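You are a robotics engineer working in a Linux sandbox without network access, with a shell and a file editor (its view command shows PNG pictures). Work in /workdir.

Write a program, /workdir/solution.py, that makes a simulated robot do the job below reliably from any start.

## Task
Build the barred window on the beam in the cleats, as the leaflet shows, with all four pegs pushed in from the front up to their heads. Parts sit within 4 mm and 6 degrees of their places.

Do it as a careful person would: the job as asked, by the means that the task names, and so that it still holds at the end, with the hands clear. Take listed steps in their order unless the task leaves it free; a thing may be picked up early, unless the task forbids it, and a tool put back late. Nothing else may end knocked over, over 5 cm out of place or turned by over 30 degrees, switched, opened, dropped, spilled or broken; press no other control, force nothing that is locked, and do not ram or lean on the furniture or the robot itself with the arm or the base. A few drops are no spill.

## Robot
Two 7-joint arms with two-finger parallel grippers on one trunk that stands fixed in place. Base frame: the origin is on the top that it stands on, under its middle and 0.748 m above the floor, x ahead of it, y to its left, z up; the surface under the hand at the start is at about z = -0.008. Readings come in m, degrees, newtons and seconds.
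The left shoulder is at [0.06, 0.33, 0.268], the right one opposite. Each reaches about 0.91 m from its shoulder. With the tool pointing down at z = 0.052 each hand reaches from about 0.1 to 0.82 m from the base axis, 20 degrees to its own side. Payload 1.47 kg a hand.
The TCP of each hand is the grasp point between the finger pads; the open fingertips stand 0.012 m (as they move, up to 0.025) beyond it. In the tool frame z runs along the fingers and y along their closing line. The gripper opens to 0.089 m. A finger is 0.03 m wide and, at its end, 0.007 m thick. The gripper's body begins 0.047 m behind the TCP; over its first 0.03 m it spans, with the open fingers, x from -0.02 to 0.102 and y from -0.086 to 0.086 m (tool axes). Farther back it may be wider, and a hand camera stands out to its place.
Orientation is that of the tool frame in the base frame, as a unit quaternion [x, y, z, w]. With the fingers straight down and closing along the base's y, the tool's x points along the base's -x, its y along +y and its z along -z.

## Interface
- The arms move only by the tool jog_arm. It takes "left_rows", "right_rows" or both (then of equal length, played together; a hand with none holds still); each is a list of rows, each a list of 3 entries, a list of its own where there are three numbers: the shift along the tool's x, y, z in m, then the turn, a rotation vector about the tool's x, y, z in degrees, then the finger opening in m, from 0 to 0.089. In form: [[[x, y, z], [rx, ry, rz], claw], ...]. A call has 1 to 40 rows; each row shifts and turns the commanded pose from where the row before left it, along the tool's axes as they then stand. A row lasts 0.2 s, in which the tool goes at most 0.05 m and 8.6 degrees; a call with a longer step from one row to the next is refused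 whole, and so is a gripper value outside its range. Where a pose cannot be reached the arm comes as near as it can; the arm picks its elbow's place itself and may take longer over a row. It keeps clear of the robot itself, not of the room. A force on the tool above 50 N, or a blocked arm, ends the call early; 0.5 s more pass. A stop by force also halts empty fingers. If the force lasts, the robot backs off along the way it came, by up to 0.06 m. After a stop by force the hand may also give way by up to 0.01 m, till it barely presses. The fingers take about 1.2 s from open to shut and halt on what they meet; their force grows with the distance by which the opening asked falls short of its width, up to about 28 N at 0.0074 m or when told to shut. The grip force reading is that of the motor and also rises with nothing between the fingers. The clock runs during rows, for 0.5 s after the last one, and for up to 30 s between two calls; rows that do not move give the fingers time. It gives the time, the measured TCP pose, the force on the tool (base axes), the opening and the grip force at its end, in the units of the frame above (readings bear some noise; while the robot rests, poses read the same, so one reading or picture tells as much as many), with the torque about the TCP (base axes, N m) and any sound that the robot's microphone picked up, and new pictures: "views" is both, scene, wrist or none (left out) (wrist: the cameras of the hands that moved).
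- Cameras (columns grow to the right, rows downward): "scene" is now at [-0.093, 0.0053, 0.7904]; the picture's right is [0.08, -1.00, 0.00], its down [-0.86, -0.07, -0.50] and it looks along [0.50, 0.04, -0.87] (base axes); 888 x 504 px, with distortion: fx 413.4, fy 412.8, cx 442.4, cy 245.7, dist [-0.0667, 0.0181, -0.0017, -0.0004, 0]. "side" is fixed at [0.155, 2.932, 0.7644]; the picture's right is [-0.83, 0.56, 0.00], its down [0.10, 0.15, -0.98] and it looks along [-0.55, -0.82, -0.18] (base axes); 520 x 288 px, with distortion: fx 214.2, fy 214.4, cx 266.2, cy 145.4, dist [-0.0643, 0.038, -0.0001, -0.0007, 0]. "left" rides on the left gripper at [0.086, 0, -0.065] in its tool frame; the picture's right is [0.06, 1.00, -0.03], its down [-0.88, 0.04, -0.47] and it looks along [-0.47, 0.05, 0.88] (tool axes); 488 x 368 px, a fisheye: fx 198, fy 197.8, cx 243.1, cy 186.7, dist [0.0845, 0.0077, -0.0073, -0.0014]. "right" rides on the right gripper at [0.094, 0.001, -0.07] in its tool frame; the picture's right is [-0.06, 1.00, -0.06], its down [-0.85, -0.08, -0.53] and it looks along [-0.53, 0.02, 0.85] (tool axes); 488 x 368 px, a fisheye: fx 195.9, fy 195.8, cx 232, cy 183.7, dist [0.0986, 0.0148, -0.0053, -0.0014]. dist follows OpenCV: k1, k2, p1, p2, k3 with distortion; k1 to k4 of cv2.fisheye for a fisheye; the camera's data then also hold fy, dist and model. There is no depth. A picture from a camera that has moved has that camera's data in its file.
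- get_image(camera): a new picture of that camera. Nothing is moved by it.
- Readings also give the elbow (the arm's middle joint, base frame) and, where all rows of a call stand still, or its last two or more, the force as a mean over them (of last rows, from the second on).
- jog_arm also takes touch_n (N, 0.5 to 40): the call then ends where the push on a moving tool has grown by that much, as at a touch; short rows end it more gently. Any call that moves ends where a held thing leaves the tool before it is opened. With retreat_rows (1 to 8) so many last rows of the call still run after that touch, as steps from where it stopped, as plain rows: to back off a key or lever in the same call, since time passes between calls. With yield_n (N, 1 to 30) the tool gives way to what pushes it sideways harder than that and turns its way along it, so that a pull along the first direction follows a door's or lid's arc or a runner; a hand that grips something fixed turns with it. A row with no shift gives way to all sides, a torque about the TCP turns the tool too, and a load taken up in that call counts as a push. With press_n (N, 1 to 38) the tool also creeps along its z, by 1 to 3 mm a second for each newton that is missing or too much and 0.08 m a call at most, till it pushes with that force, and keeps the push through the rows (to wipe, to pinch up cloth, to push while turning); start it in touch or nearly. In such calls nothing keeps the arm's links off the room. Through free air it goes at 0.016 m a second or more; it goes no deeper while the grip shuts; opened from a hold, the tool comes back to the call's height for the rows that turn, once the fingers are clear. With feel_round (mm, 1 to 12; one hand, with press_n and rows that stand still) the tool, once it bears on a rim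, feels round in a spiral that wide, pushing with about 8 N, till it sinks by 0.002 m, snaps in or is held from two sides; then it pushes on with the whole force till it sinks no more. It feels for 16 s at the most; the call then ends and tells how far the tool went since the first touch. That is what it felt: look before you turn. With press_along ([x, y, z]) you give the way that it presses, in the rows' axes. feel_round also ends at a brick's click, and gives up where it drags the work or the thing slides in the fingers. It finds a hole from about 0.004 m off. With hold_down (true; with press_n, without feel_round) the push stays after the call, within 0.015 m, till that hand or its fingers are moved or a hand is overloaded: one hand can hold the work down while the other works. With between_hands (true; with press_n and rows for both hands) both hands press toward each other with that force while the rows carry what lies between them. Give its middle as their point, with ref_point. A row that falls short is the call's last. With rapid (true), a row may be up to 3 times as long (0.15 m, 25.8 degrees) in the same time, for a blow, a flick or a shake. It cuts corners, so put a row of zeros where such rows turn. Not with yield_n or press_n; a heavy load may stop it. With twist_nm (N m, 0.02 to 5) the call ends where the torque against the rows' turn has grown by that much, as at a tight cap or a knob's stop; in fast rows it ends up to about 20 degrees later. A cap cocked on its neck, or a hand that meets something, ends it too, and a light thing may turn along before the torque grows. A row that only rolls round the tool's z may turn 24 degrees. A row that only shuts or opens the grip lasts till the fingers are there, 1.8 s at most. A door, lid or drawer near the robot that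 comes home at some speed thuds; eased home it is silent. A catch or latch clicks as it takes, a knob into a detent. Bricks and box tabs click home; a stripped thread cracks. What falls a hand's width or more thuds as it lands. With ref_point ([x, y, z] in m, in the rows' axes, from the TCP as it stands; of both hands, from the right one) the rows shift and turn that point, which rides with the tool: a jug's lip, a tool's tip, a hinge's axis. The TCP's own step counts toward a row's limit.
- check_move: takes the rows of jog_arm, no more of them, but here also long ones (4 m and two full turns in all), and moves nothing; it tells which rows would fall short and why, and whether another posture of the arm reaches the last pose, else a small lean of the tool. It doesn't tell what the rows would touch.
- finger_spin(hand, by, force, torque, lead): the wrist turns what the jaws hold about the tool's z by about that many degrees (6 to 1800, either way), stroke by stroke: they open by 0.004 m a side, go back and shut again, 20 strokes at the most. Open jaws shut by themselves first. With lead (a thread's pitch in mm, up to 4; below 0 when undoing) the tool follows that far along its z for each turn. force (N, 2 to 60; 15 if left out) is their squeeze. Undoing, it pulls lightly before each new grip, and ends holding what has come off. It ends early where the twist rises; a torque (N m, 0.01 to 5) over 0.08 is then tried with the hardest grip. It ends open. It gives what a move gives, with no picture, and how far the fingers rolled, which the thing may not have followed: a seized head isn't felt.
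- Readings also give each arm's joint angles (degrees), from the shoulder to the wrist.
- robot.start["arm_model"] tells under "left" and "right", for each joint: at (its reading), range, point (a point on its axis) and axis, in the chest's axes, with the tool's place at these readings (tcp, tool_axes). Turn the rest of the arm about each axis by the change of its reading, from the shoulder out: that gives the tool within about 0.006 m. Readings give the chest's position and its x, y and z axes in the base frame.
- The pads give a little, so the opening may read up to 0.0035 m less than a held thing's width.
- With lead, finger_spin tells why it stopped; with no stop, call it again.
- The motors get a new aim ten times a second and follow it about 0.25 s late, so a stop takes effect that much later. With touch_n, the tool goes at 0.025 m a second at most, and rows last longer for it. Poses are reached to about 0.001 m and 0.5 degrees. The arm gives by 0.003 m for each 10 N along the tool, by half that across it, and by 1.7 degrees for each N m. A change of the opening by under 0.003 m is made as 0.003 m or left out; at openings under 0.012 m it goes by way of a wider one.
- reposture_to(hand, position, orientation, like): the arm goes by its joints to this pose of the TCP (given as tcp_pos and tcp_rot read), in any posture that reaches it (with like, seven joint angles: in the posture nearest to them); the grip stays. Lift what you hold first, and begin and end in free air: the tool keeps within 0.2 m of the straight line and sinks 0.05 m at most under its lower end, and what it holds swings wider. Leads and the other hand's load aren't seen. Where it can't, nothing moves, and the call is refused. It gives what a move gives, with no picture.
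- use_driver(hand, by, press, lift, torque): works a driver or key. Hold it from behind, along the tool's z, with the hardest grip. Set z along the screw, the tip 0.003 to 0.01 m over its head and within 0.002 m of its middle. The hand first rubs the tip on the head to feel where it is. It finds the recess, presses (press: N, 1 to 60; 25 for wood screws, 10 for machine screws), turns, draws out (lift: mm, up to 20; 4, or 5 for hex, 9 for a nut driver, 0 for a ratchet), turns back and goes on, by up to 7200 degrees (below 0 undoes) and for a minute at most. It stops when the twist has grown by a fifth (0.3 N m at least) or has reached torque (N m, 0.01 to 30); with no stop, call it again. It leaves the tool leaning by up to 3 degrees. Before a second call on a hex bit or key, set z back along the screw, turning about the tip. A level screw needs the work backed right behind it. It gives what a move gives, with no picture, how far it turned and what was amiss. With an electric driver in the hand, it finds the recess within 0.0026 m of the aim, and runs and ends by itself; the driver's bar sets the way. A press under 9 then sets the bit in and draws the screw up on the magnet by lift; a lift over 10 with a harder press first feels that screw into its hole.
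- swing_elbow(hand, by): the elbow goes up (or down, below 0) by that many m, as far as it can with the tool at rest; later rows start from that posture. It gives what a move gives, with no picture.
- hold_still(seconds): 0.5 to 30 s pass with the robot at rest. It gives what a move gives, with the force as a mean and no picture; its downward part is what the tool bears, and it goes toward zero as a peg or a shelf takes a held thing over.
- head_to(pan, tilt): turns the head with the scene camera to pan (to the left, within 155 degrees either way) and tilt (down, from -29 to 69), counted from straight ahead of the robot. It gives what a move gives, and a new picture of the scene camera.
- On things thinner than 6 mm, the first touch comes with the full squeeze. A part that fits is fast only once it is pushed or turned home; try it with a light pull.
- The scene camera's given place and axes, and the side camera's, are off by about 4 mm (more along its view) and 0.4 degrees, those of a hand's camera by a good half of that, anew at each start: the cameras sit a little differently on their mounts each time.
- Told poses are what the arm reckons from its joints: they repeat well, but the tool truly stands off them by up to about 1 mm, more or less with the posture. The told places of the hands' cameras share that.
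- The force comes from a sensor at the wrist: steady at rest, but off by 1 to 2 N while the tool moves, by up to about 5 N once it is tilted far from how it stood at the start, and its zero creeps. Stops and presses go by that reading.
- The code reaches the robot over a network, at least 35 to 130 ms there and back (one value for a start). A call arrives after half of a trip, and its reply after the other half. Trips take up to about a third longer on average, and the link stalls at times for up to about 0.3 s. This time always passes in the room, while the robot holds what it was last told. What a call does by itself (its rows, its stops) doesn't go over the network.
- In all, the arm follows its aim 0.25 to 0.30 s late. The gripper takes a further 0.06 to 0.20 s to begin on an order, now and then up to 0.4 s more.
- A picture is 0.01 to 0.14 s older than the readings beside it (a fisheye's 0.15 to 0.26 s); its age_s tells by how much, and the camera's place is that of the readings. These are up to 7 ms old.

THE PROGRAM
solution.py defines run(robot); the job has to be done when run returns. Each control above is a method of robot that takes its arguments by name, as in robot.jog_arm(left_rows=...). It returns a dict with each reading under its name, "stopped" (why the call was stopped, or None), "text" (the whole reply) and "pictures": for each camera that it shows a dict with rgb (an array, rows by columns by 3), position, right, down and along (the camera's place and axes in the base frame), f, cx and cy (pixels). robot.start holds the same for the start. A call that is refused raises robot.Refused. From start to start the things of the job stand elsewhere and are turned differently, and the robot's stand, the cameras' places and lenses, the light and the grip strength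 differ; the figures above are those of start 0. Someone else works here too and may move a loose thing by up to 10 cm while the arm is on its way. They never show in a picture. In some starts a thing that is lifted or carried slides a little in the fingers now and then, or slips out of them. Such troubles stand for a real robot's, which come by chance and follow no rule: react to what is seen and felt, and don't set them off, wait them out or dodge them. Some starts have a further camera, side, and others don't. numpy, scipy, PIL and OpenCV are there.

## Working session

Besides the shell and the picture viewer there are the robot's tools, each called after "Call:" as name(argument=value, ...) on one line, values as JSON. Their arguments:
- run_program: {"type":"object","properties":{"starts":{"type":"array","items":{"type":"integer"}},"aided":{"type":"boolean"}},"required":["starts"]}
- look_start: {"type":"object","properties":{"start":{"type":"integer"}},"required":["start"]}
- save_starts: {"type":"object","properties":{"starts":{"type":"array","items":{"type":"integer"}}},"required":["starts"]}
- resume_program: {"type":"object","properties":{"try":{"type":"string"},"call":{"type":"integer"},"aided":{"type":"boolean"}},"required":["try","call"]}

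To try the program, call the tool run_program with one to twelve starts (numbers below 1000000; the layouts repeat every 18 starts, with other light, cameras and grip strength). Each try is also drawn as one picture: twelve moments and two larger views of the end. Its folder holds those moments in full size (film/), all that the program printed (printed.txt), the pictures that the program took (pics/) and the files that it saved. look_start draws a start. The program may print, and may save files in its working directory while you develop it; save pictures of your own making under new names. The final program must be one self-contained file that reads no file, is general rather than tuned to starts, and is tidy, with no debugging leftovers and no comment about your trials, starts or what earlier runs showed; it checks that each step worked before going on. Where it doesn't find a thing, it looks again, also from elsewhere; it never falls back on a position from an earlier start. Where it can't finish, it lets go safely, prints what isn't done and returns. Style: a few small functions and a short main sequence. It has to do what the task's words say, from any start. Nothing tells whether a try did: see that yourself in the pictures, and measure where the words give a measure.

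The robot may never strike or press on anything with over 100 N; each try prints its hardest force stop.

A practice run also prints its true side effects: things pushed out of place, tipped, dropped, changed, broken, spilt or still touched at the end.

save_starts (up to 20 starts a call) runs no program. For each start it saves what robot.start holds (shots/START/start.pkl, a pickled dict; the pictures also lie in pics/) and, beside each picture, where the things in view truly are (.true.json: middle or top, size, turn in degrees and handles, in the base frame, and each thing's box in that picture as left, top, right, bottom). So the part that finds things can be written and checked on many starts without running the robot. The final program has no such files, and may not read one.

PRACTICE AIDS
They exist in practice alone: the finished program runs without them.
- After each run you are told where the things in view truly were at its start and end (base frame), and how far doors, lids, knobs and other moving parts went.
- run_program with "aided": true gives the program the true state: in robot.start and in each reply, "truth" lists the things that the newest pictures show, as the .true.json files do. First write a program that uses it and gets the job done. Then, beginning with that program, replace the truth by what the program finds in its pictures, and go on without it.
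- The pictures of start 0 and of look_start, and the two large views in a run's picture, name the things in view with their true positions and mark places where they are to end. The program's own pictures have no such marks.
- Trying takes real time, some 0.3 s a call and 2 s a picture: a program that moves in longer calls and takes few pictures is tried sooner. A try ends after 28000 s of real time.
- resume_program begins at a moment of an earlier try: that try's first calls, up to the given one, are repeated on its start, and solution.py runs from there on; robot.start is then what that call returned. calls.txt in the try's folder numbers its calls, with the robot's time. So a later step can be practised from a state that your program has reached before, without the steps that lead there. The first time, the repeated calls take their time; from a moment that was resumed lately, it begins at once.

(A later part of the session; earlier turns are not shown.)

```bash
cd /workdir && cat src/h_plan.py src/i_work.py
```

```text
# ---------------------------------------------------------------- choosing a grip

TILTS = range(-90, 91, 15)
GRIPS = {  # heights on the part; turns of the hand round it; its tilts; how far beyond the TCP that height is held
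    "post": [((0.055, 0.03, 0), turn(Z, [0, 90]), TILTS, (0.008, 0.016, 0.023)),
             ((0,), turn(Z, [0, 90]), (-90, 90), (0.03, 0.0335, 0.035))],                       # lying against a rack
    "bar": [((0.066, 0.04, 0), [UPRIGHT], TILTS, (0.005, 0.013, 0.021, 0.023)),
            ((0.02, 0.08, 0.092), [UPRIGHT], (-90, -60, 60, 90), (0.021, 0.023))],              # hemmed in
    "collar": [((0.014, 0.004), [UPRIGHT], TILTS, (0.018, 0.021, 0.023))],
    "strap": [((0,), [UPRIGHT], (0,), (0.016, 0.02, 0.0225, 0.024))],
    "top beam": [((0,), [UPRIGHT], (0, -15, 15), (0.012, 0.024)),
                 ((0,), turn(X, [90]), (0,), (0.038,)), ((0,), turn(X, [180]), (0,), (0.033,))],  # to tip it over
    "peg": [((0,), shift(y=-0.005) @ turn(Z, [90, -90]), (-20, -12, 0, 12, 20), (0.0235, 0.026)),  # across the head
            ((0.0074,), turn(Z, [0, 180]), (-52, 52), (0.0261,)),                               # by a corner of it
            ((0,), turn(Z, [0, 180]), (-25, 25), (0.0304,))]}
SPINS = {"post": turn(Z, [0, 180]), "bar": turn(Z, np.arange(0, 360, 15)), "collar": turn(Z, np.arange(0, 360, 15)),
         "strap": turn(Z, [0, 180]), "top beam": turn(Z, [0, 180]), "peg": turn(Y, [0, 90, 180, 270])}
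FORCES = {"post": 15, "bar": 7, "collar": 7, "strap": 9, "top beam": 15, "peg": 15}  # with which parts are fitted in
TORQUES = {"strap": 0.18, "top beam": 0.25}  # beyond these, long parts tilt in the fingers and jam
LET_GO, SLACK = 0.008, 0.004
WORK_SPACE = box((-0.4, 0.4), (-0.4, 0.25), (0, 0.1))[None]

Grip = namedtuple("Grip", "penalty tool width opening askew")
Plan = namedtuple("Plan", "cost arm part place grip take give q_take q_give")


class Place(NamedTuple):
    """Where a part is to go, and how it gets there."""
    seat: np.ndarray            # its pose when it is home
    out: np.ndarray = Z         # the direction from which it comes
    entry: float = 0            # how far out it first meets its mates
    leeway: float = 0           # how far out it may be let go
    mates: list = ()            # the built-in parts that it goes on or in
    hover: float = 0.032        # how far short of them it stops to be looked at
    mouth: np.ndarray = 0 * Z   # the point where it meets them
    veer: tuple = (0, 0)        # degrees by which the hand is turned aside, or up, until then


def grips(part):
    """The ways to hold a part, with the tool's pose in the part's frame, best first.

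    A peg may be taken a little askew across its head: it rolls flat against the pads.
    """
    found = []
    for rank, family in enumerate(GRIPS[part.kind]):
        rolls = (0, -12, 12) if part.kind == "peg" and not rank else (0,)
        for (i, height), (_, turned), (_, tilt), (j, depth), (k, gap), (_, roll) in product(
                *map(enumerate, [*family, (0.013, 0.007), rolls])):
            tool = shift(z=height * part.scale) @ turned @ turn(Y, 180 + tilt) @ shift(z=-depth)
            width = np.ptp(carry(part.solids[0], CORNERS) @ tool[:3, 1])
            penalty = rank + 0.25 * (i + j) + 0.6 * k + abs(tilt) / 150 + abs(roll) / 20
            found.append(Grip(penalty, tool, width, width + gap, turn(Y, roll)))
    return sorted(found, key=lambda grip: grip.penalty)


def stand_off(part):
    """How far the hand stays back from a part before and after it holds it."""
    return {"post": 0.09, "bar": 0.09, "peg": 0.033}.get(part.kind, 0.06)


def swept(boxes, by):
    return np.vstack([pose(share * by) @ boxes for share in (0, 0.33, 0.67, 1)])


def out_and_aside(at, place):
    """How far a pose lies out of a seat, and how far to the side of the way in."""
    offset = (at - place.seat)[:3, 3]
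    return offset @ place.out, np.linalg.norm(np.cross(offset, place.out))


def outside(place, gives, by):
    """The tool's poses with its load that far short of its mates.

    A hand with a peg veers round toward the window, which keeps it clear of its arm's foot or of the mast.
    """
    tools, pivot = pose((place.entry + by) * place.out) @ place.seat @ gives, pose(place.mouth + by * place.out)
    aside = turn(Z, place.veer[0] * np.cross(tools[..., :3, 2], place.out) @ Z)
    up = turn(across := np.cross(place.out, Z), place.veer[1] * tools[..., :3, 1] @ across)
    return pivot @ aside @ up @ inverse(pivot) @ tools


def rate_gives(space, place, gives, opening):
    """For each pose of the tool on a part: how far out from its place it has to let go, postures and costs.

    Once the part is in the hand, less room will do.
    """
    outs, slack = np.arange(0, max(place.entry, 0.03) + 0.002, 0.003), SLACK * bool(space.arm.load)
    way, hand = pose(outs[:, None] * place.out)[:, None] @ place.seat @ gives, space.arm.hand(opening + LET_GO)
    way[-1] = outside(place, gives, place.hover)
    blocked = space.hand_gaps(way, hand) + slack / 4 < (0.002 if place.entry else 0)
    last = np.minimum(np.maximum.accumulate(blocked[::-1]).sum(0), len(outs) - 1)
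    goals, costs = way[last, np.arange(len(gives))], np.full((len(gives), 2), np.inf)
    postures, near = np.zeros((len(gives), 2, 7)), outs[last] <= place.leeway + slack
    postures[near], costs[near] = space.rate(goals[near], hand, -slack / 4, way[-1, near])
    crossing = np.maximum(0, goals[:, 1, 2] * np.sign(space.arm.chain.shoulder[1]))  # shuts the other hand's camera out
    costs += (outs[last] / (place.leeway + SLACK) + 0.3 * (lean(-goals[:, :3, 2]) / 90) ** 2 + crossing)[:, None]
    for aside in (-0.01, 0.01) if place.entry else ():
        eyes, point = (way[-1] @ space.arm.mount)[:, :3, 3], place.mouth + 0.012 * place.out + aside * place.seat[:3, 1]
        costs += 0.2 * hidden(point, eyes, space.things)[:, None]
    return outs[last], postures, costs


def plan_move(site, part, start, place, doubt, hopeless):
    """The cheapest arm and grip that take a part from a pose to a place, or None. With doubt, the choice varies.

    Grips that fail at either end are noted in the set hopeless, and are not tried there again.
    """
    spins, spaces, plan = SPINS[part.kind], [Space(site, arm, site.obstacles(part)) for arm in site.arms], None
    turns = spins if part.kind in ("peg", "top beam") else np.vstack([spins, turn(X, 180) @ spins])
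    for (number, grip), space in product(enumerate(grips(part)), spaces):
        if plan and 1.5 * grip.penalty + 1.2 > plan.cost:
            break
        hand, ends = space.arm.hand(grip.opening), [(number, space.arm, end.tobytes()) for end in (start, place.seat)]
        if hopeless.intersection(ends) or clearance((grip.tool @ hand[:4])[None], part.solids)[0] < 0.003:
            continue
        takes, gives = turns @ grip.askew @ grip.tool, spins @ grip.tool
        q_take, take_costs = space.rate(start @ takes, hand, 0.0005, shift(z=stand_off(part)) @ start @ takes)
        slopes = np.abs(start @ takes)[:, 2, 1:2]  # of the closing line: both fingers have to pass down beside the part
        take_costs += np.where(slopes < 0.5, 10 * np.maximum(0, slopes - 0.22), np.inf)
        _, q_give, give_costs = rate_gives(space, place, gives, grip.width)
        hopeless.update(end for end, costs in zip(ends, (take_costs, give_costs)) if np.isinf(costs).all())
        costs = (take_costs.reshape(-1, 1) + give_costs.ravel() + grip.penalty + RANDOM.uniform(0, doubt)
                 + RANDOM.uniform(0, doubt, (take_costs.size, 1))
                 + 0.08 * np.abs(q_take.reshape(-1, 1, 7) - q_give.reshape(-1, 7)).max(-1))
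        i, j = np.unravel_index(costs.argmin(), costs.shape)
        if costs[i, j] < (plan.cost if plan else np.inf):
            plan = Plan(costs[i, j], space.arm, part, place, grip, takes[i // 2], gives[j // 2],
                        q_take.reshape(-1, 7)[i], q_give.reshape(-1, 7)[j])
    return plan


def cheapest(plans, good):
    """The first plan that costs less than good, else the cheapest of the first few, else None."""
    found = []
    for plan in filter(None, plans):
        found.append(plan)
        if plan.cost < good or len(found) == 6:
            break
    return min(found, key=lambda plan: plan.cost, default=None)


def free_spots(site, part, rest):
    """Poses in which a part rests on flat ground with room round it, those easiest to get at first."""
    spots = carry(site.frame @ box((-0.68, 0.68), (-0.25, 0.36), (0, 0)), RANDOM.uniform(-1, 1, (1500, 3)))
    poses = pose(spots * (1, 1, 0)) @ turn(Z, RANDOM.uniform(0, 360, len(spots))) @ rest
    corners = carry(poses, part.corners)
    heights = ground(corners + 0.015 * unit(corners - poses[:, None, :3, 3]), site.frame @ FLOORS)
    poses[:, 2, 3] = heights[:, 0] - corners[..., 2].min(1)
    things = np.vstack([site.obstacles(part), site.frame @ WORK_SPACE if part.kind == "top beam" else NO_BOXES]
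                       + [arm.column for arm in site.arms])
    tops, boxes = carry(things, CORNERS)[..., 2].max(1) - site.beam.centre[2], poses[:, None] @ part.solids
    reach = np.min([np.linalg.norm((spots - arm.chain.shoulder)[:, :2], axis=1) for arm in site.arms], 0)
    costs = (0.5 * np.linalg.norm(spots - site.beam.centre, axis=1) + np.abs(reach - 0.38)
             - 2 * clearance(boxes, things[tops > 0.07], 0.12) + RANDOM.uniform(0, 0.4, len(poses)))
    free = ((np.ptp(heights, axis=1) == 0) & (clearance(boxes, things[tops > 0.002], 0.04) > 0.035)
            & (np.abs(carry(inverse(site.beam.pose), corners)[..., :2]) < (0.7, 0.38)).all((1, 2)))
    return poses[free][np.argsort(costs[free])[:40]]


def overturned(part):
    """By how many quarter turns a top beam lies the wrong way up."""
    return round(lean(part.pose[:3, 2]) / 90) * (part.kind == "top beam")


def plan_tipping(site, part, doubt, hopeless):
    """A plan to set an overturned beam down on one edge, so that it tips onto its next face; or None."""
    spots = free_spots(site, part, turn(X, 90 * overturned(part) - RANDOM.uniform(58, 63)))
    return cheapest((plan_move(site, part, part.pose, Place(spot, leeway=0.016), doubt, hopeless) for spot in spots), 0)


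def plan_stopover(site, part, place, doubt, hopeless):
    """A plan to set a part down at a spot from where it can be taken to its place, or None."""
    def both_legs(spot):
        plan = plan_move(site, part, part.pose, Place(spot), doubt, hopeless)
        onward = plan and plan_move(site, part, spot, place, doubt, hopeless)
        return onward and plan._replace(cost=plan.cost + onward.cost)

    if overturned(part):
        return plan_tipping(site, part, doubt, hopeless)
    spots = free_spots(site, part, LYING if part.kind in ("post", "bar") else UPRIGHT)
    return cheapest(map(both_legs, spots), 4.5 + 2 * doubt)


# ---------------------------------------------------------------- handling a part

def delivery(arm, start, end, place):
    """Some postures that an arm passes on its way to a place, where it has the posture end."""
    return np.vstack([np.linspace(start, arm.chain.shifted(end, (place.entry + place.hover) * place.out), 4), end])


def take(site, plan):
    """Looks at a part once more, grips it and lifts it."""
    arm, part, up = plan.arm, plan.part, stand_off(plan.part) * Z
    onward = delivery(arm, arm.chain.shifted(plan.q_take, up), plan.q_give, plan.place)
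    make_room(site, arm, np.vstack([plan.q_take, onward]))
    arm.grip(plan.grip.opening)
    travel(site, arm, pose(up) @ part.pose @ plan.take, plan.q_take)
    views = [site.view(arm)]
    log("pic"); was = part.pose
    score = confirm(part, views, site.parts(part), level(part, (3, 3, 0.5), (0.2, 0.2, 3)), reaches=FAR)
    log("take", part.kind, round(score, 2), ((part.pose - was)[:3, 3] * 1000).round(1), round(apart(was, part.pose)[1], 1)); dump(views, [part], "t")
    if score < (0.2 if part.kind in ("peg", "bar") else 0.3):
        site.lose(part, doubted=True)
        raise Trouble(f"a {part.kind} is no longer where it was")
    arm.glide(pose(up) @ part.pose @ plan.take)
    if not arm.feel(-up, 6, 0.004):
        arm.move(shift(z=0.001) @ arm.aim)
    if apart(arm.pose, part.pose @ plan.take)[0] < 0.005:
        arm.grip(0)
    if not -0.004 < arm.opening - plan.grip.width < 0.003:
        arm.grip(plan.grip.opening)
        arm.feel(up, 10, 0.005)
        site.lose(part, doubted=True)
        raise Trouble(f"the fingers missed a {part.kind}")
    offset = (inverse(arm.pose) @ part.pose @ plan.take)[:3, 3]
    arm.load, arm.hold = part, pose(offset * (1, 0, 1)) @ inverse(plan.give)
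    arm.glide(pose(up) @ arm.aim, step=0.012)


def let_go(arm, away):
    """Opens the fingers a little, draws them back and takes the hand away from its load. Gives that part."""
    part, arm.load = arm.load, None
    part.pose = arm.pose @ arm.hold
    arm.grip(min(arm.opening + LET_GO, WIDE))
    back = arm.aim @ shift(z=-0.013)
    arm.move(back, back, pose(away) @ back, step=0.012, rest=1)
    return part


def bring(site, arm, place, doubt=0.0):
    """Carries the load, as it is now held, to a little way outside a place. Gives the posture for letting go."""
    gives, other = SPINS[arm.load.kind] @ inverse(arm.hold), site.other(arm)
    _, postures, costs = rate_gives(Space(site, arm, site.obstacles()), place, gives, arm.opening)
    costs += 0.08 * np.abs(postures - arm.q).max(-1) + RANDOM.uniform(0, doubt, costs.shape)
    for i, j in best_few(costs, postures):
        with suppress(NoWay):
            arm.hold, coming = inverse(gives[i]), delivery(arm, arm.q, postures[i, j], place)
            if ball_gaps(arm.balls(coming), other.balls(other.q[None])).min() < 0.12:
                with suppress(NoWay):
                    stand_aside(site, other, coming)
            travel(site, arm, outside(place, gives[i], place.hover), postures[i, j])
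            return postures[i, j]
    raise NoWay(f"the {arm.load.kind} can't be brought to its place as it is held")


def set_down(site, arm, place):
    """Lets the load go where it touches the ground. At a place with leeway it falls, and has to be looked for."""
    bring(site, arm, place)
    arm.feel(-(place.hover + 0.01) * Z, 4, 0.002)
    part = let_go(arm, stand_off(arm.load) * Z)
    if place.leeway:
        site.lose(part)


def put_aside(site, arm):
    """Sets the load down wherever there is room for it, as flat as the hand allows."""
    tools = turn(Y, np.arange(90, 271, 2))
    rests, hands = tools @ arm.hold, tools[:, None] @ arm.hand(arm.opening + LET_GO)
    feet = np.minimum(carry(rests, arm.load.corners)[..., 2].min(1), carry(hands, CORNERS)[..., 2].min((1, 2)) - 0.002)
    heights = carry(rests, arm.load.corners)[..., 2].mean(1) - feet + 0.005 * tools[:, 2, 2]
    for rest in rests[np.argsort(heights)[[0, 3, 8, 15, 25]], :3, :3]:
        for spot in free_spots(site, arm.load, pose(rotation=rest))[:15]:
            with suppress(NoWay):
                return set_down(site, arm, Place(spot, leeway=0.02))
    raise NoWay(f"there is no room to set a {arm.load.kind} down")


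# ---------------------------------------------------------------- fitting a part in

def unslid(arm, holds):
    """The holds; those of a bar without any slide along it, which pictures hardly show."""
    slides = ((inverse(holds) - inverse(arm.hold)) @ shift(z=0.01))[..., 2:3, 3]
    return holds @ pose(slides * Z * (arm.load.kind == "bar"))


def possible(site, arm, holds):
    """Those of the holds in which the load is between the pads and reaches into no other part."""
    pads = shift(z=fingertip(arm.opening)) @ box((-0.014, 0.014), (-0.001, 0.001), (-0.04, 0))[None]
    loads = holds[:, None] @ arm.load.solids
    return holds[(clearance(loads, pads, 0.001) < 0) & (clearance(arm.pose @ loads, site.solids(), 0.0) > -0.004)]


def slid_holds(site, arm, hold, views):
    """The likeliest ways in which the load may have slid or turned between the fingers."""
    holds = hold[None]
    for children, scatter in ((6000, 1), (80, 0.25), (80, 0.1)):
        steps = RANDOM.normal(0, scatter, (len(holds), children, 6)) * spread((10, 0, 13), (0, 14, 0))
        brood = (twist(steps * RANDOM.choice([0.1, 1], steps.shape)) @ holds[:, None]).reshape(-1, 4, 4)
        brood = np.vstack([hold[None], possible(site, arm, unslid(arm, brood))])
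        holds = brood[np.argsort(-sum(view.scores(arm.load.edges[::2], arm.pose @ brood, 0) for view in views))]
        holds = holds[np.sort(np.unique(np.floor(holds[:, (0, 2), 3] / 0.008), axis=0, return_index=True)[1])[:25]]
    return [hold, *holds[:4]]


def play(site, part):
    """A built-in part's freedom to sway about the bottom beam."""
    foot = pose(part.centre * (1, 1, 0) + site.point(0, 0, 0.03) * Z, site.beam.pose[:3, :3])
    return foot, {"beam": spread(0, 0), "top beam": spread(1, 0.3)}.get(part.kind, spread((0.3, 0.3, 0.5), 0.5))


def fit_beside(site, part, freedom, mates, views, evidence):
    """Fits a part together with the bottom beam and its mates. Gives its support and the mates as seen."""
    seen = [mate.moved(mate.pose) for mate in (site.beam, *mates)]
    free = [(part, *freedom)] + [(mate, *play(site, mate)) for mate in seen]
    return fit(free, views, site.parts(part, site.beam, *mates), FAR, sway=2.5, evidence=evidence)[0], seen[1:]


def sight_in(site, arm, place):
    """Sees with both hands' cameras how the load is held. Gives the seat, shifted to where its mates' tops are."""
    def trial(guess):
        load, freedom = arm.load.moved(arm.pose @ guess), (arm.pose, spread((3, 1, 3), (0.7, 4, 0.7)))
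        support, mates = fit_beside(site, load, freedom, place.mates, views, evidence)
        slid = np.abs(carry(load.pose - expected.pose, load.corners)).max()
        return support - min(0.1, 8 * slid), inverse(arm.pose) @ load.pose, mates

    views, hold, expected = [site.view(arm), site.view(site.other(arm))], arm.hold, arm.load.moved(arm.pose @ arm.hold)
    evidence = in_sight(expected, views)
    for _ in range(2):
        support, hold, mates = best(map(trial, slid_holds(site, arm, hold, views)))
    mouth = shift(*place.seat[:2, 3], site.point(0, 0, 0.21)[2])
    drifts = [(mate.pose @ inverse(was.pose) @ mouth - mouth)[:3, 3] for mate, was in zip(mates, place.mates)]
    note(site, views, [arm.load.moved(arm.pose @ hold), site.beam, *mates], arm, arm.load.moved(arm.pose @ hold), support, [], np.array(drifts or [0 * Z]))
    if support < 0.28:
        raise Trouble(f"the {arm.load.kind} can't be made out in the hand")
    arm.hold = unslid(arm, hold)
    return pose(np.mean(drifts or [0 * Z], 0)) @ place.seat


def feel_length(arm, place):
    """Finds how far a bar has slid along itself, by touching the beam beside its hole with it."""
    on_beam = place.seat @ shift(y=np.copysign(0.016, -place.seat[:3, 1] @ arm.pose[:3, 2]), z=place.entry)
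    arm.glide(shift(z=place.hover) @ on_beam @ inverse(arm.hold), rest=1)
    if not arm.feel(-(place.hover + 0.03) * Z, 4, 0.002):
        log("length", round(1000 * (inverse(arm.pose @ arm.hold) @ on_beam)[2, 3], 1))
        arm.hold = arm.hold @ shift(z=(inverse(arm.pose @ arm.hold) @ on_beam)[2, 3])
    arm.glide(shift(z=0.008) @ arm.aim)


def watch(site, arm, place, posture):
    """Takes the other hand's camera to where it sees the load meet its place, across the first camera's view."""
    length = np.ptp(arm.load.corners @ place.seat[:3, :3].T @ place.out)
    points = place.mouth + np.outer((0.01, 0, place.hover, place.hover + 0.3 * length), place.out)
    across = unit(np.cross(place.out, place.mouth - (arm.aim @ arm.mount)[:3, 3]))
    aim_camera(site, site.other(arm), points, 0.11 + 0.7 * arm.load.corners.max(), np.outer(SIDES, across) - 0.3 * Z,
               posture[None])


def line_up(site, arm, place, aside):
    """Brings the load in line with its place, or a little aside, just outside it.

    Gives the tool's pose for letting go, or None if the load has slid too far for the hand to stay where it is.
    """
    tool = place.seat @ inverse(arm.hold)
    for look in range(3):
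        seat = pose(aside) @ sight_in(site, arm, place)
        if arm.load.kind == "peg":  # it may stay a little rolled
            arm.hold = arm.hold @ turn(Y, np.clip(np.degrees(rotvec(inverse(arm.pose @ arm.hold) @ seat)[1]), -4, 4))
        before, tool = tool, seat @ inverse(arm.hold)
        if np.any(np.greater(apart(before, tool), (0.015, 5))):
            return None
        if arm.load.kind == "bar" and not look:
            feel_length(arm, place)
        give, space = inverse(arm.hold), Space(site, arm, site.obstacles())
        releases, _, costs = rate_gives(space, place._replace(seat=seat), give[None], arm.opening)
        if np.isinf(costs).all():
            return None
        goal = outside(place._replace(seat=seat), give, 0.008)
        distance, degrees = apart(arm.pose @ arm.hold, goal @ arm.hold)
        arm.glide(goal, rest=2)
        if distance < 0.004 and degrees < 2:
            break
    return pose(releases[0] * place.out) @ seat @ give


def slide_in(arm, place, goal, force):
    """Pushes the load in toward the tool's goal. Tells whether it is far enough in to be let go."""
    if apart(arm.aim, goal)[1] > 1:  # a hand that has veered comes round as the peg's tip enters
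        to_go = ((arm.aim - goal) @ arm.hold)[:3, 3] @ place.out
        arm.move(pose((to_go - 0.011) * place.out) @ goal, step=0.002, touch_n=6)
    arm.push(((goal - arm.pose)[:3, 3] @ place.out - 0.001) * place.out, force, TORQUES.get(arm.load.kind, np.inf))
    out = out_and_aside(arm.pose @ arm.hold, place)[0]
    log("out", round(out * 1000, 1), "of", round(place.entry * 1000), "goal", round((goal @ arm.hold - place.seat)[:3, 3] @ place.out * 1000), force)
    return out < place.leeway + SLACK


def put_in(site, arm, place):
    """Carries the load to its place and fits it in under the eye of the other hand. One that won't go in is kept."""
    for attempt in range(5):
        posture = bring(site, arm, place, 0.2 * attempt)
        try:
            watch(site, arm, place, posture)
        except NoWay:
            log("NO WATCHER")
            if attempt < 2:
                arm.refused = np.vstack([arm.refused, posture])
                continue
        goal = line_up(site, arm, place, np.cross(place.out, RANDOM.normal(0, 0.0004 * attempt, 3)))
        if goal is not None:
            before = arm.aim
            if slide_in(arm, place, goal, FORCES[arm.load.kind] + attempt):
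                return site.lose(let_go(arm, stand_off(arm.load) * place.out))
            given_way = np.cross(place.out, np.cross((arm.aim - goal)[:3, 3], place.out))
            arm.glide(pose(given_way) @ before, step=0.005)  # straight back, so that no mate is pulled along


def point_at(site, part, point, run_up, stroke):
    """Takes shut fingertips to where a run-up leads to a point, with room for a stroke after. Gives that arm."""
    spin, tilt, roll = grid(range(0, 360, 5), (10, 25, 35, 45, 60, 70, 76, 81, 85), range(0, 360, 90)).T
    outward = pose(rotation=Rotation.align_vectors(unit(run_up), Z)[0].as_matrix())
    turned = outward @ turn(Z, spin) @ turn(Y, 180 - tilt) @ turn(Z, roll)
    tips = carry(turned, CORNERS * (0.014, 0.006, 0) + (fingertip(0) - 0.003) * Z)
    leading = tips @ unit(run_up) < (tips @ unit(run_up)).min(1, keepdims=True) + 1e-4
    tools, choices = pose(point - tips.mean(1, where=leading[..., None])) @ turned, []
    for arm in site.arms:
        space = Space(site, arm, site.obstacles(part))
        postures, costs = space.rate(tools, arm.hand(0), 0.001, pose(run_up) @ tools, pose(stroke) @ tools)
        costs += (tilt[:, None] / 80) ** 2 + RANDOM.uniform(0, 0.2, costs.shape)
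        choices += [(costs[i, j], arm, pose(run_up) @ tools[i], postures[i, j]) for i, j in best_few(costs, postures)]
    for cost, arm, goal, posture in sorted(choices, key=lambda choice: choice[0]):
        with suppress(NoWay):
            log("PUSH", arm.name, round(cost, 1), (inverse(site.beam.pose) @ goal)[:3, (0, 2)].T.round(2))
            make_room(site, arm, posture[None])
            arm.grip(0)
            travel(site, arm, goal, posture, part.boxes())
            return arm
    raise NoWay(f"the {part.kind} can't be reached")


def press_home(site, part, place, force):
    """Pushes a part the rest of its way with the tips of shut fingers, with about that force at most."""
    face = place.seat[:3, 3] + (part.corners @ place.seat[:3, :3].T @ place.out).max() * place.out
    run_up = ((part.centre - place.seat[:3, 3]) @ place.out + 0.012) * place.out
    arm = point_at(site, part, face, run_up, 0 * Z)
    before = arm.aim
    arm.push(-run_up - 0.016 * place.out, force)
    arm.glide(before, step=0.01)


def drag_out(site, part):
    """Drags a part away from tall things beside it, under the tips of shut fingers."""
    things, strokes = site.obstacles(part), RANDOM.uniform(0.025, 0.05) * turn(Z, np.arange(0, 360, 15))[:, :3, 0]
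    heights = carry(things, CORNERS)[..., 2].max(1) - carry(part.pose, part.corners)[:, 2].min()
    moved = np.array([swept(part.cores(), stroke)[len(part.solids):] for stroke in strokes])
    room = clearance(moved, things[heights > 0.03], 0.15) + 5 * clearance(moved, things[heights > 0.003], 0.002)
    stroke = strokes[(room + RANDOM.uniform(0, 0.004, len(room))).argmax()]
    top = RANDOM.choice(carry(part.pose, part.spine(5)[1:4])) + np.ptp(part.corners, axis=0).min() / 2 * Z
    arm = point_at(site, part, top, 0.035 * Z, stroke)
    arm.feel(-0.039 * Z, 3, 0.002)
    arm.feel(stroke, 12)
    arm.glide(shift(z=0.035) @ arm.aim, step=0.012)
```

```bash
cd /workdir && cat src/k_main.py && dev/final.sh tmp/final.py && python -m py_compile tmp/final.py && awk 'length>120' tmp/final.py | wc -l && (python -m pyflakes tmp/final.py || true); wc tmp/final.py; dev/build.sh dev/hook.py
```

```text
# ---------------------------------------------------------------- the job

Step = namedtuple("Step", "kind x z entry leeway reach")  # reach: how far off the part's mates stand
STEPS = [*(Step("post", side * POST_X, 0.115, 0.03, 0, 0) for side in SIDES),
         *(Step("bar", x, 0.115, 0.021, 0, 0) for x in BAR_X[::-1]),
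         *(Step("collar", x, 0.062, 0.171, 0.138, 0.02) for x in BAR_X[[0, -1]]),
         Step("strap", 0, 0.087, 0.127, 0.088, 0.13),
         *(Step("collar", x, 0.112, 0.121, 0.088, 0.02) for x in BAR_X[[0, -1]]),
         Step("strap", 0, 0.137, 0.077, 0.038, 0.13),
         Step("top beam", 0, 0.21, 0.03, 0, 0.2),
         *(Step("peg", side * POST_X, z, 0.048, 0.033, z) for z, side in product((0.024, 0.206), SIDES))]
LEANS = np.array([shift(z=-0.085) @ turn(X, back) @ turn(Y, right) @ shift(z=0.085)  # of a bar in its hole
                  for back, right in product((0, -2, 2), repeat=2)])
PATIENCE = 1300  # seconds after which a step is given up


def place_of(site, step):
    """Pegs come from the front, all else from above."""
    y, out, kinds = (-0.033, -site.beam.pose[:3, 1], ["top beam"]) if step.kind == "peg" else (0, Z, ["bar", "post"])
    mates = [part for part in site.built
             if part.kind in kinds and np.linalg.norm((part.centre - site.point(step.x, 0))[:2]) < step.reach]
    part, entry = Part(step.kind, site.at(step.x, y, step.z), site.beam.scale), step.entry * site.beam.scale
    mouth = part.centre + (entry + ((carry(part.pose, part.corners) - part.centre) @ out).min()) * out
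    to_foot, to_mast = min(np.linalg.norm(mouth - arm.stem[0, :3]) for arm in site.arms), np.linalg.norm(mouth)
    hover, veer = {"peg": 0.009, "bar": 0.042}.get(part.kind, 0.032), (12 * (to_foot < 0.23), 7 * (to_mast < 0.29))
    return Place(part.pose, out, entry, step.leeway * part.scale, mates, hover, mouth, veer)


def follow_board(site, views):
    """Sees whether a push has slid the board, and if so, notes where all that is on it has gone."""
    def trial(back):
        beam = site.beam.moved(site.at(0, back, 0))
        free = [(beam, *level(beam, (6, 6, 0), (0, 0, 2)))]
        return fit(free, views, site.parts(site.beam), (9, *FAR))[0] - back, beam

    support, beam = best(map(trial, (0, 0.007, 0.014)))
    slid = beam.pose @ inverse(site.beam.pose)
    log("BOARD", round(support, 2), ((inverse(site.beam.pose) @ beam.pose)[:2, 3] * 1000).round(1), round(apart(slid, UPRIGHT)[1], 2))
    if support > 0.45 and np.abs(carry(beam.pose - site.beam.pose, beam.corners)).max() > 0.0025:
        for part in site.parts() + site.lost:
            part.pose = slid @ part.pose


def seen_out(site, part, place, views):
    """How far the views show a part to stand out of its seat; None where they don't show it on its way in."""
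    def trial(at):
        guess = part.moved(at)
        return fit_beside(site, guess, level(guess, 2, 1.5), (), views, evidence)[0], guess.pose

    evidence = in_sight(part.moved(place.seat), views, site.parts())
    way_in = pose(np.outer(np.arange(0, place.entry, 0.004), place.out)) @ place.seat
    support, seen = best(map(trial, place.seat @ LEANS if part.kind == "bar" else way_in))
    log("SEEN", part.kind, round(support, 2), views and ((inverse(place.seat) @ seen)[:3, 3] * 1000).round(1), views and np.degrees(rotvec(inverse(place.seat) @ seen)).round(1)); dump(views, [part.moved(seen), site.beam], "c")
    out, aside = out_and_aside(seen, place)
    if support < (0.45 if part.kind == "peg" else 0.52) or aside > 0.005:
        return None
    part.pose = seen
    return out


def inspect(site, part, step):
    """Looks with both hands, if need be twice, how far a part stands out of its seat; None if it isn't there."""
    for slant in (0.6, RANDOM.uniform(-0.8, 0.1)):
        views, place = [], place_of(site, step)
        site.keep_out = swept(place.seat @ part.solids, (place.leeway + SLACK) * place.out)
        for arm, side in zip(site.arms, SIDES):
            views += look_at(site, arm, place.seat[:3, 3], 0.15 + 0.5 * part.corners.max(),
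                             (-slant * side, 1, -0.7), (-slant * side, -1, -0.7))
        if not views:
            raise NoWay(f"the {part.kind} can't be looked at")
        if part.kind == "peg":
            follow_board(site, views)
        if (out := seen_out(site, part, place_of(site, step), views)) is not None:
            site.keep_out = NO_BOXES
            return out
    return None


def bring_home(site, part, step):
    """Looks whether a part that was let go is in its place, and pushes it in. Tells whether it is home.

    A bar drops home by itself. One that has come to lean in its hole counts as loose, and is set in anew.
    """
    out, aside = out_and_aside(part.pose, place_of(site, step))
    if aside > 0.04 or (part.kind == "peg" and out > step.entry * part.scale):
        return False
    for force in (15, 20, 26, None):
        out, place = inspect(site, part, step), place_of(site, step)
        if out is None:
            return False
        if part.kind == "bar" and lean(part.pose[:3, 2]) > 2.6:
            site.find(part, part)
            return False
        if part.kind == "bar" or out < 0.0025:
            site.lost.remove(part)
            site.built.insert(STEPS.index(step), part.moved(place.seat))
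            return True
        if force:
            press_home(site, part, place, force)
    raise Trouble(f"a {part.kind} won't go home")


def plan_clearing(site, part, doubt):
    """A plan to move a part that is in the way to where it can be fetched in its turn, or None."""
    step = next(step for step in STEPS[::-1] if step.kind == part.kind)
    return plan_stopover(site, part, place_of(site, step), doubt, set())


def carry_out(site, plan):
    logplan(site, plan)
    take(site, plan)
    (put_in if plan.place.entry else set_down)(site, plan.arm, plan.place)


def free_up(site, parts, doubt):
    """Takes away what hems in one of these parts, or drags that one out. They then have to be looked for again."""
    neighbours = [other for other, part in product(site.loose, parts)
                  if other not in parts and clearance(other.boxes()[None], part.boxes())[0] < 0.015]
    plan = cheapest((plan_clearing(site, other, doubt) for other in neighbours), np.inf)
    if plan:
        carry_out(site, plan)
    elif parts:
        with suppress(NoWay):
            drag_out(site, RANDOM.choice(parts))
    for part in parts:
        site.lose(part, doubted=not plan)


def check_mates(site, place):
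    """Makes sure once more of those mates at a place onto which nothing has been built."""
    covered = [mate for step in STEPS[:len(site.built)] for mate in place_of(site, step).mates]
    for step, part in zip(STEPS, list(site.built)):
        if part in place.mates and part not in covered:
            site.built.remove(part)
            site.lost.append(part)
            persist(site, build_in, step)


def plan_fetching(site, parts, place, doubt):
    """A plan that takes one of the parts to a place, or to a stopover on the way there; or None."""
    hopeless, ready = set(), [part for part in parts if not overturned(part)]
    plan = cheapest((plan_move(site, part, part.pose, place, doubt, hopeless) for part in ready), 2 + doubt)
    if plan and plan.cost < 4 + 2 * doubt:
        return plan
    stopover = cheapest((plan_stopover(site, part, place, doubt, hopeless) for part in parts), np.inf)
    return cheapest([plan, stopover], 0)


def build_in(site, step, doubt):
    """One move toward having a part in its place. Tells whether it is in."""
    for part in [part for part in site.lost[::-1] if part.kind == step.kind]:
        if bring_home(site, part, step):
            return True
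        if part in site.lost:
            look_for(site, part)
    place = place_of(site, step)
    distances = {part: apart(part.pose, place.seat)[0] for part in site.loose if part.kind == step.kind}
    parts = [part for part in distances if distances[part] < 0.015] or sorted(distances, key=distances.get)
    if not (plan := plan_fetching(site, parts, place, doubt)):
        free_up(site, parts, doubt)
        raise Trouble(f"no {step.kind} can be gripped")
    carry_out(site, plan)
    if plan.arm.load:
        empty_hands(site)
        check_mates(site, place)
        raise Trouble(f"a {step.kind} would not go in")
    return False


def clear_top_beam(site, doubt):
    """One move toward having the top beam where the bars won't hem it in. Tells whether it is there."""
    for part in [part for part in site.lost if part.kind == "top beam"]:
        look_for(site, part)
    for part in site.loose:
        if part.kind == "top beam" and clearance(part.cores()[None], site.frame @ WORK_SPACE)[0] < 0:
            plan = plan_clearing(site, part, doubt)
            if not plan:
                raise Trouble("there is no room for the top beam")
            carry_out(site, plan)
            return False
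    return True


def empty_hands(site):
    """Sets down what a hand still holds, and notes what it has lost."""
    site.keep_out = NO_BOXES
    for arm in site.arms:
        if arm.load:
            arm.grip(0)
            if arm.opening > 0.004:
                put_aside(site, arm)
                continue
            arm.load.pose = arm.pose @ arm.hold
            site.lose(arm.load)
            arm.load = None


def persist(site, move, *arguments):
    """Repeats a move till it tells that it is done, choosing more freely after each trouble."""
    troubles, deadline = 0, site.time + PATIENCE
    for arm in site.arms:
        arm.refused = NO_POSTURES
    while troubles < 20 and site.time < deadline:
        try:
            empty_hands(site)
            if troubles > 1:  # one arm may stand in the other's way
                stand_aside(site, RANDOM.choice(site.arms))
            if move(site, *arguments, min(0.3 * troubles, 1.5)):
                return
        except Trouble:
            troubles += 1
            log("TROUBLE", sys.exc_info()[1])
    raise Failure("a step kept failing")


def withdraw(site):
    """Sets down what the hands still hold and takes them clear of the work."""
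    for _ in range(4):
        with suppress(Trouble):
            empty_hands(site)
            for arm in site.arms:
                make_room(site, arm)
            return
    print("Not done: the hands could not be taken clear.")


def run(robot):
    site = Site(robot)
    try:
        survey(site)
        for step in STEPS:
            if step.kind == "bar":
                persist(site, clear_top_beam)
            persist(site, build_in, step)
    except Failure as failure:
        left_over = Counter(step.kind for step in STEPS) - Counter(part.kind for part in site.built)
        print(f"Not done ({failure}):", ", ".join(left_over.elements()))
    if site.beam:
        withdraw(site)
0
  1959  12988 101247 tmp/final.py
2068 solution.py
python3.13: No module named pyflakes
```

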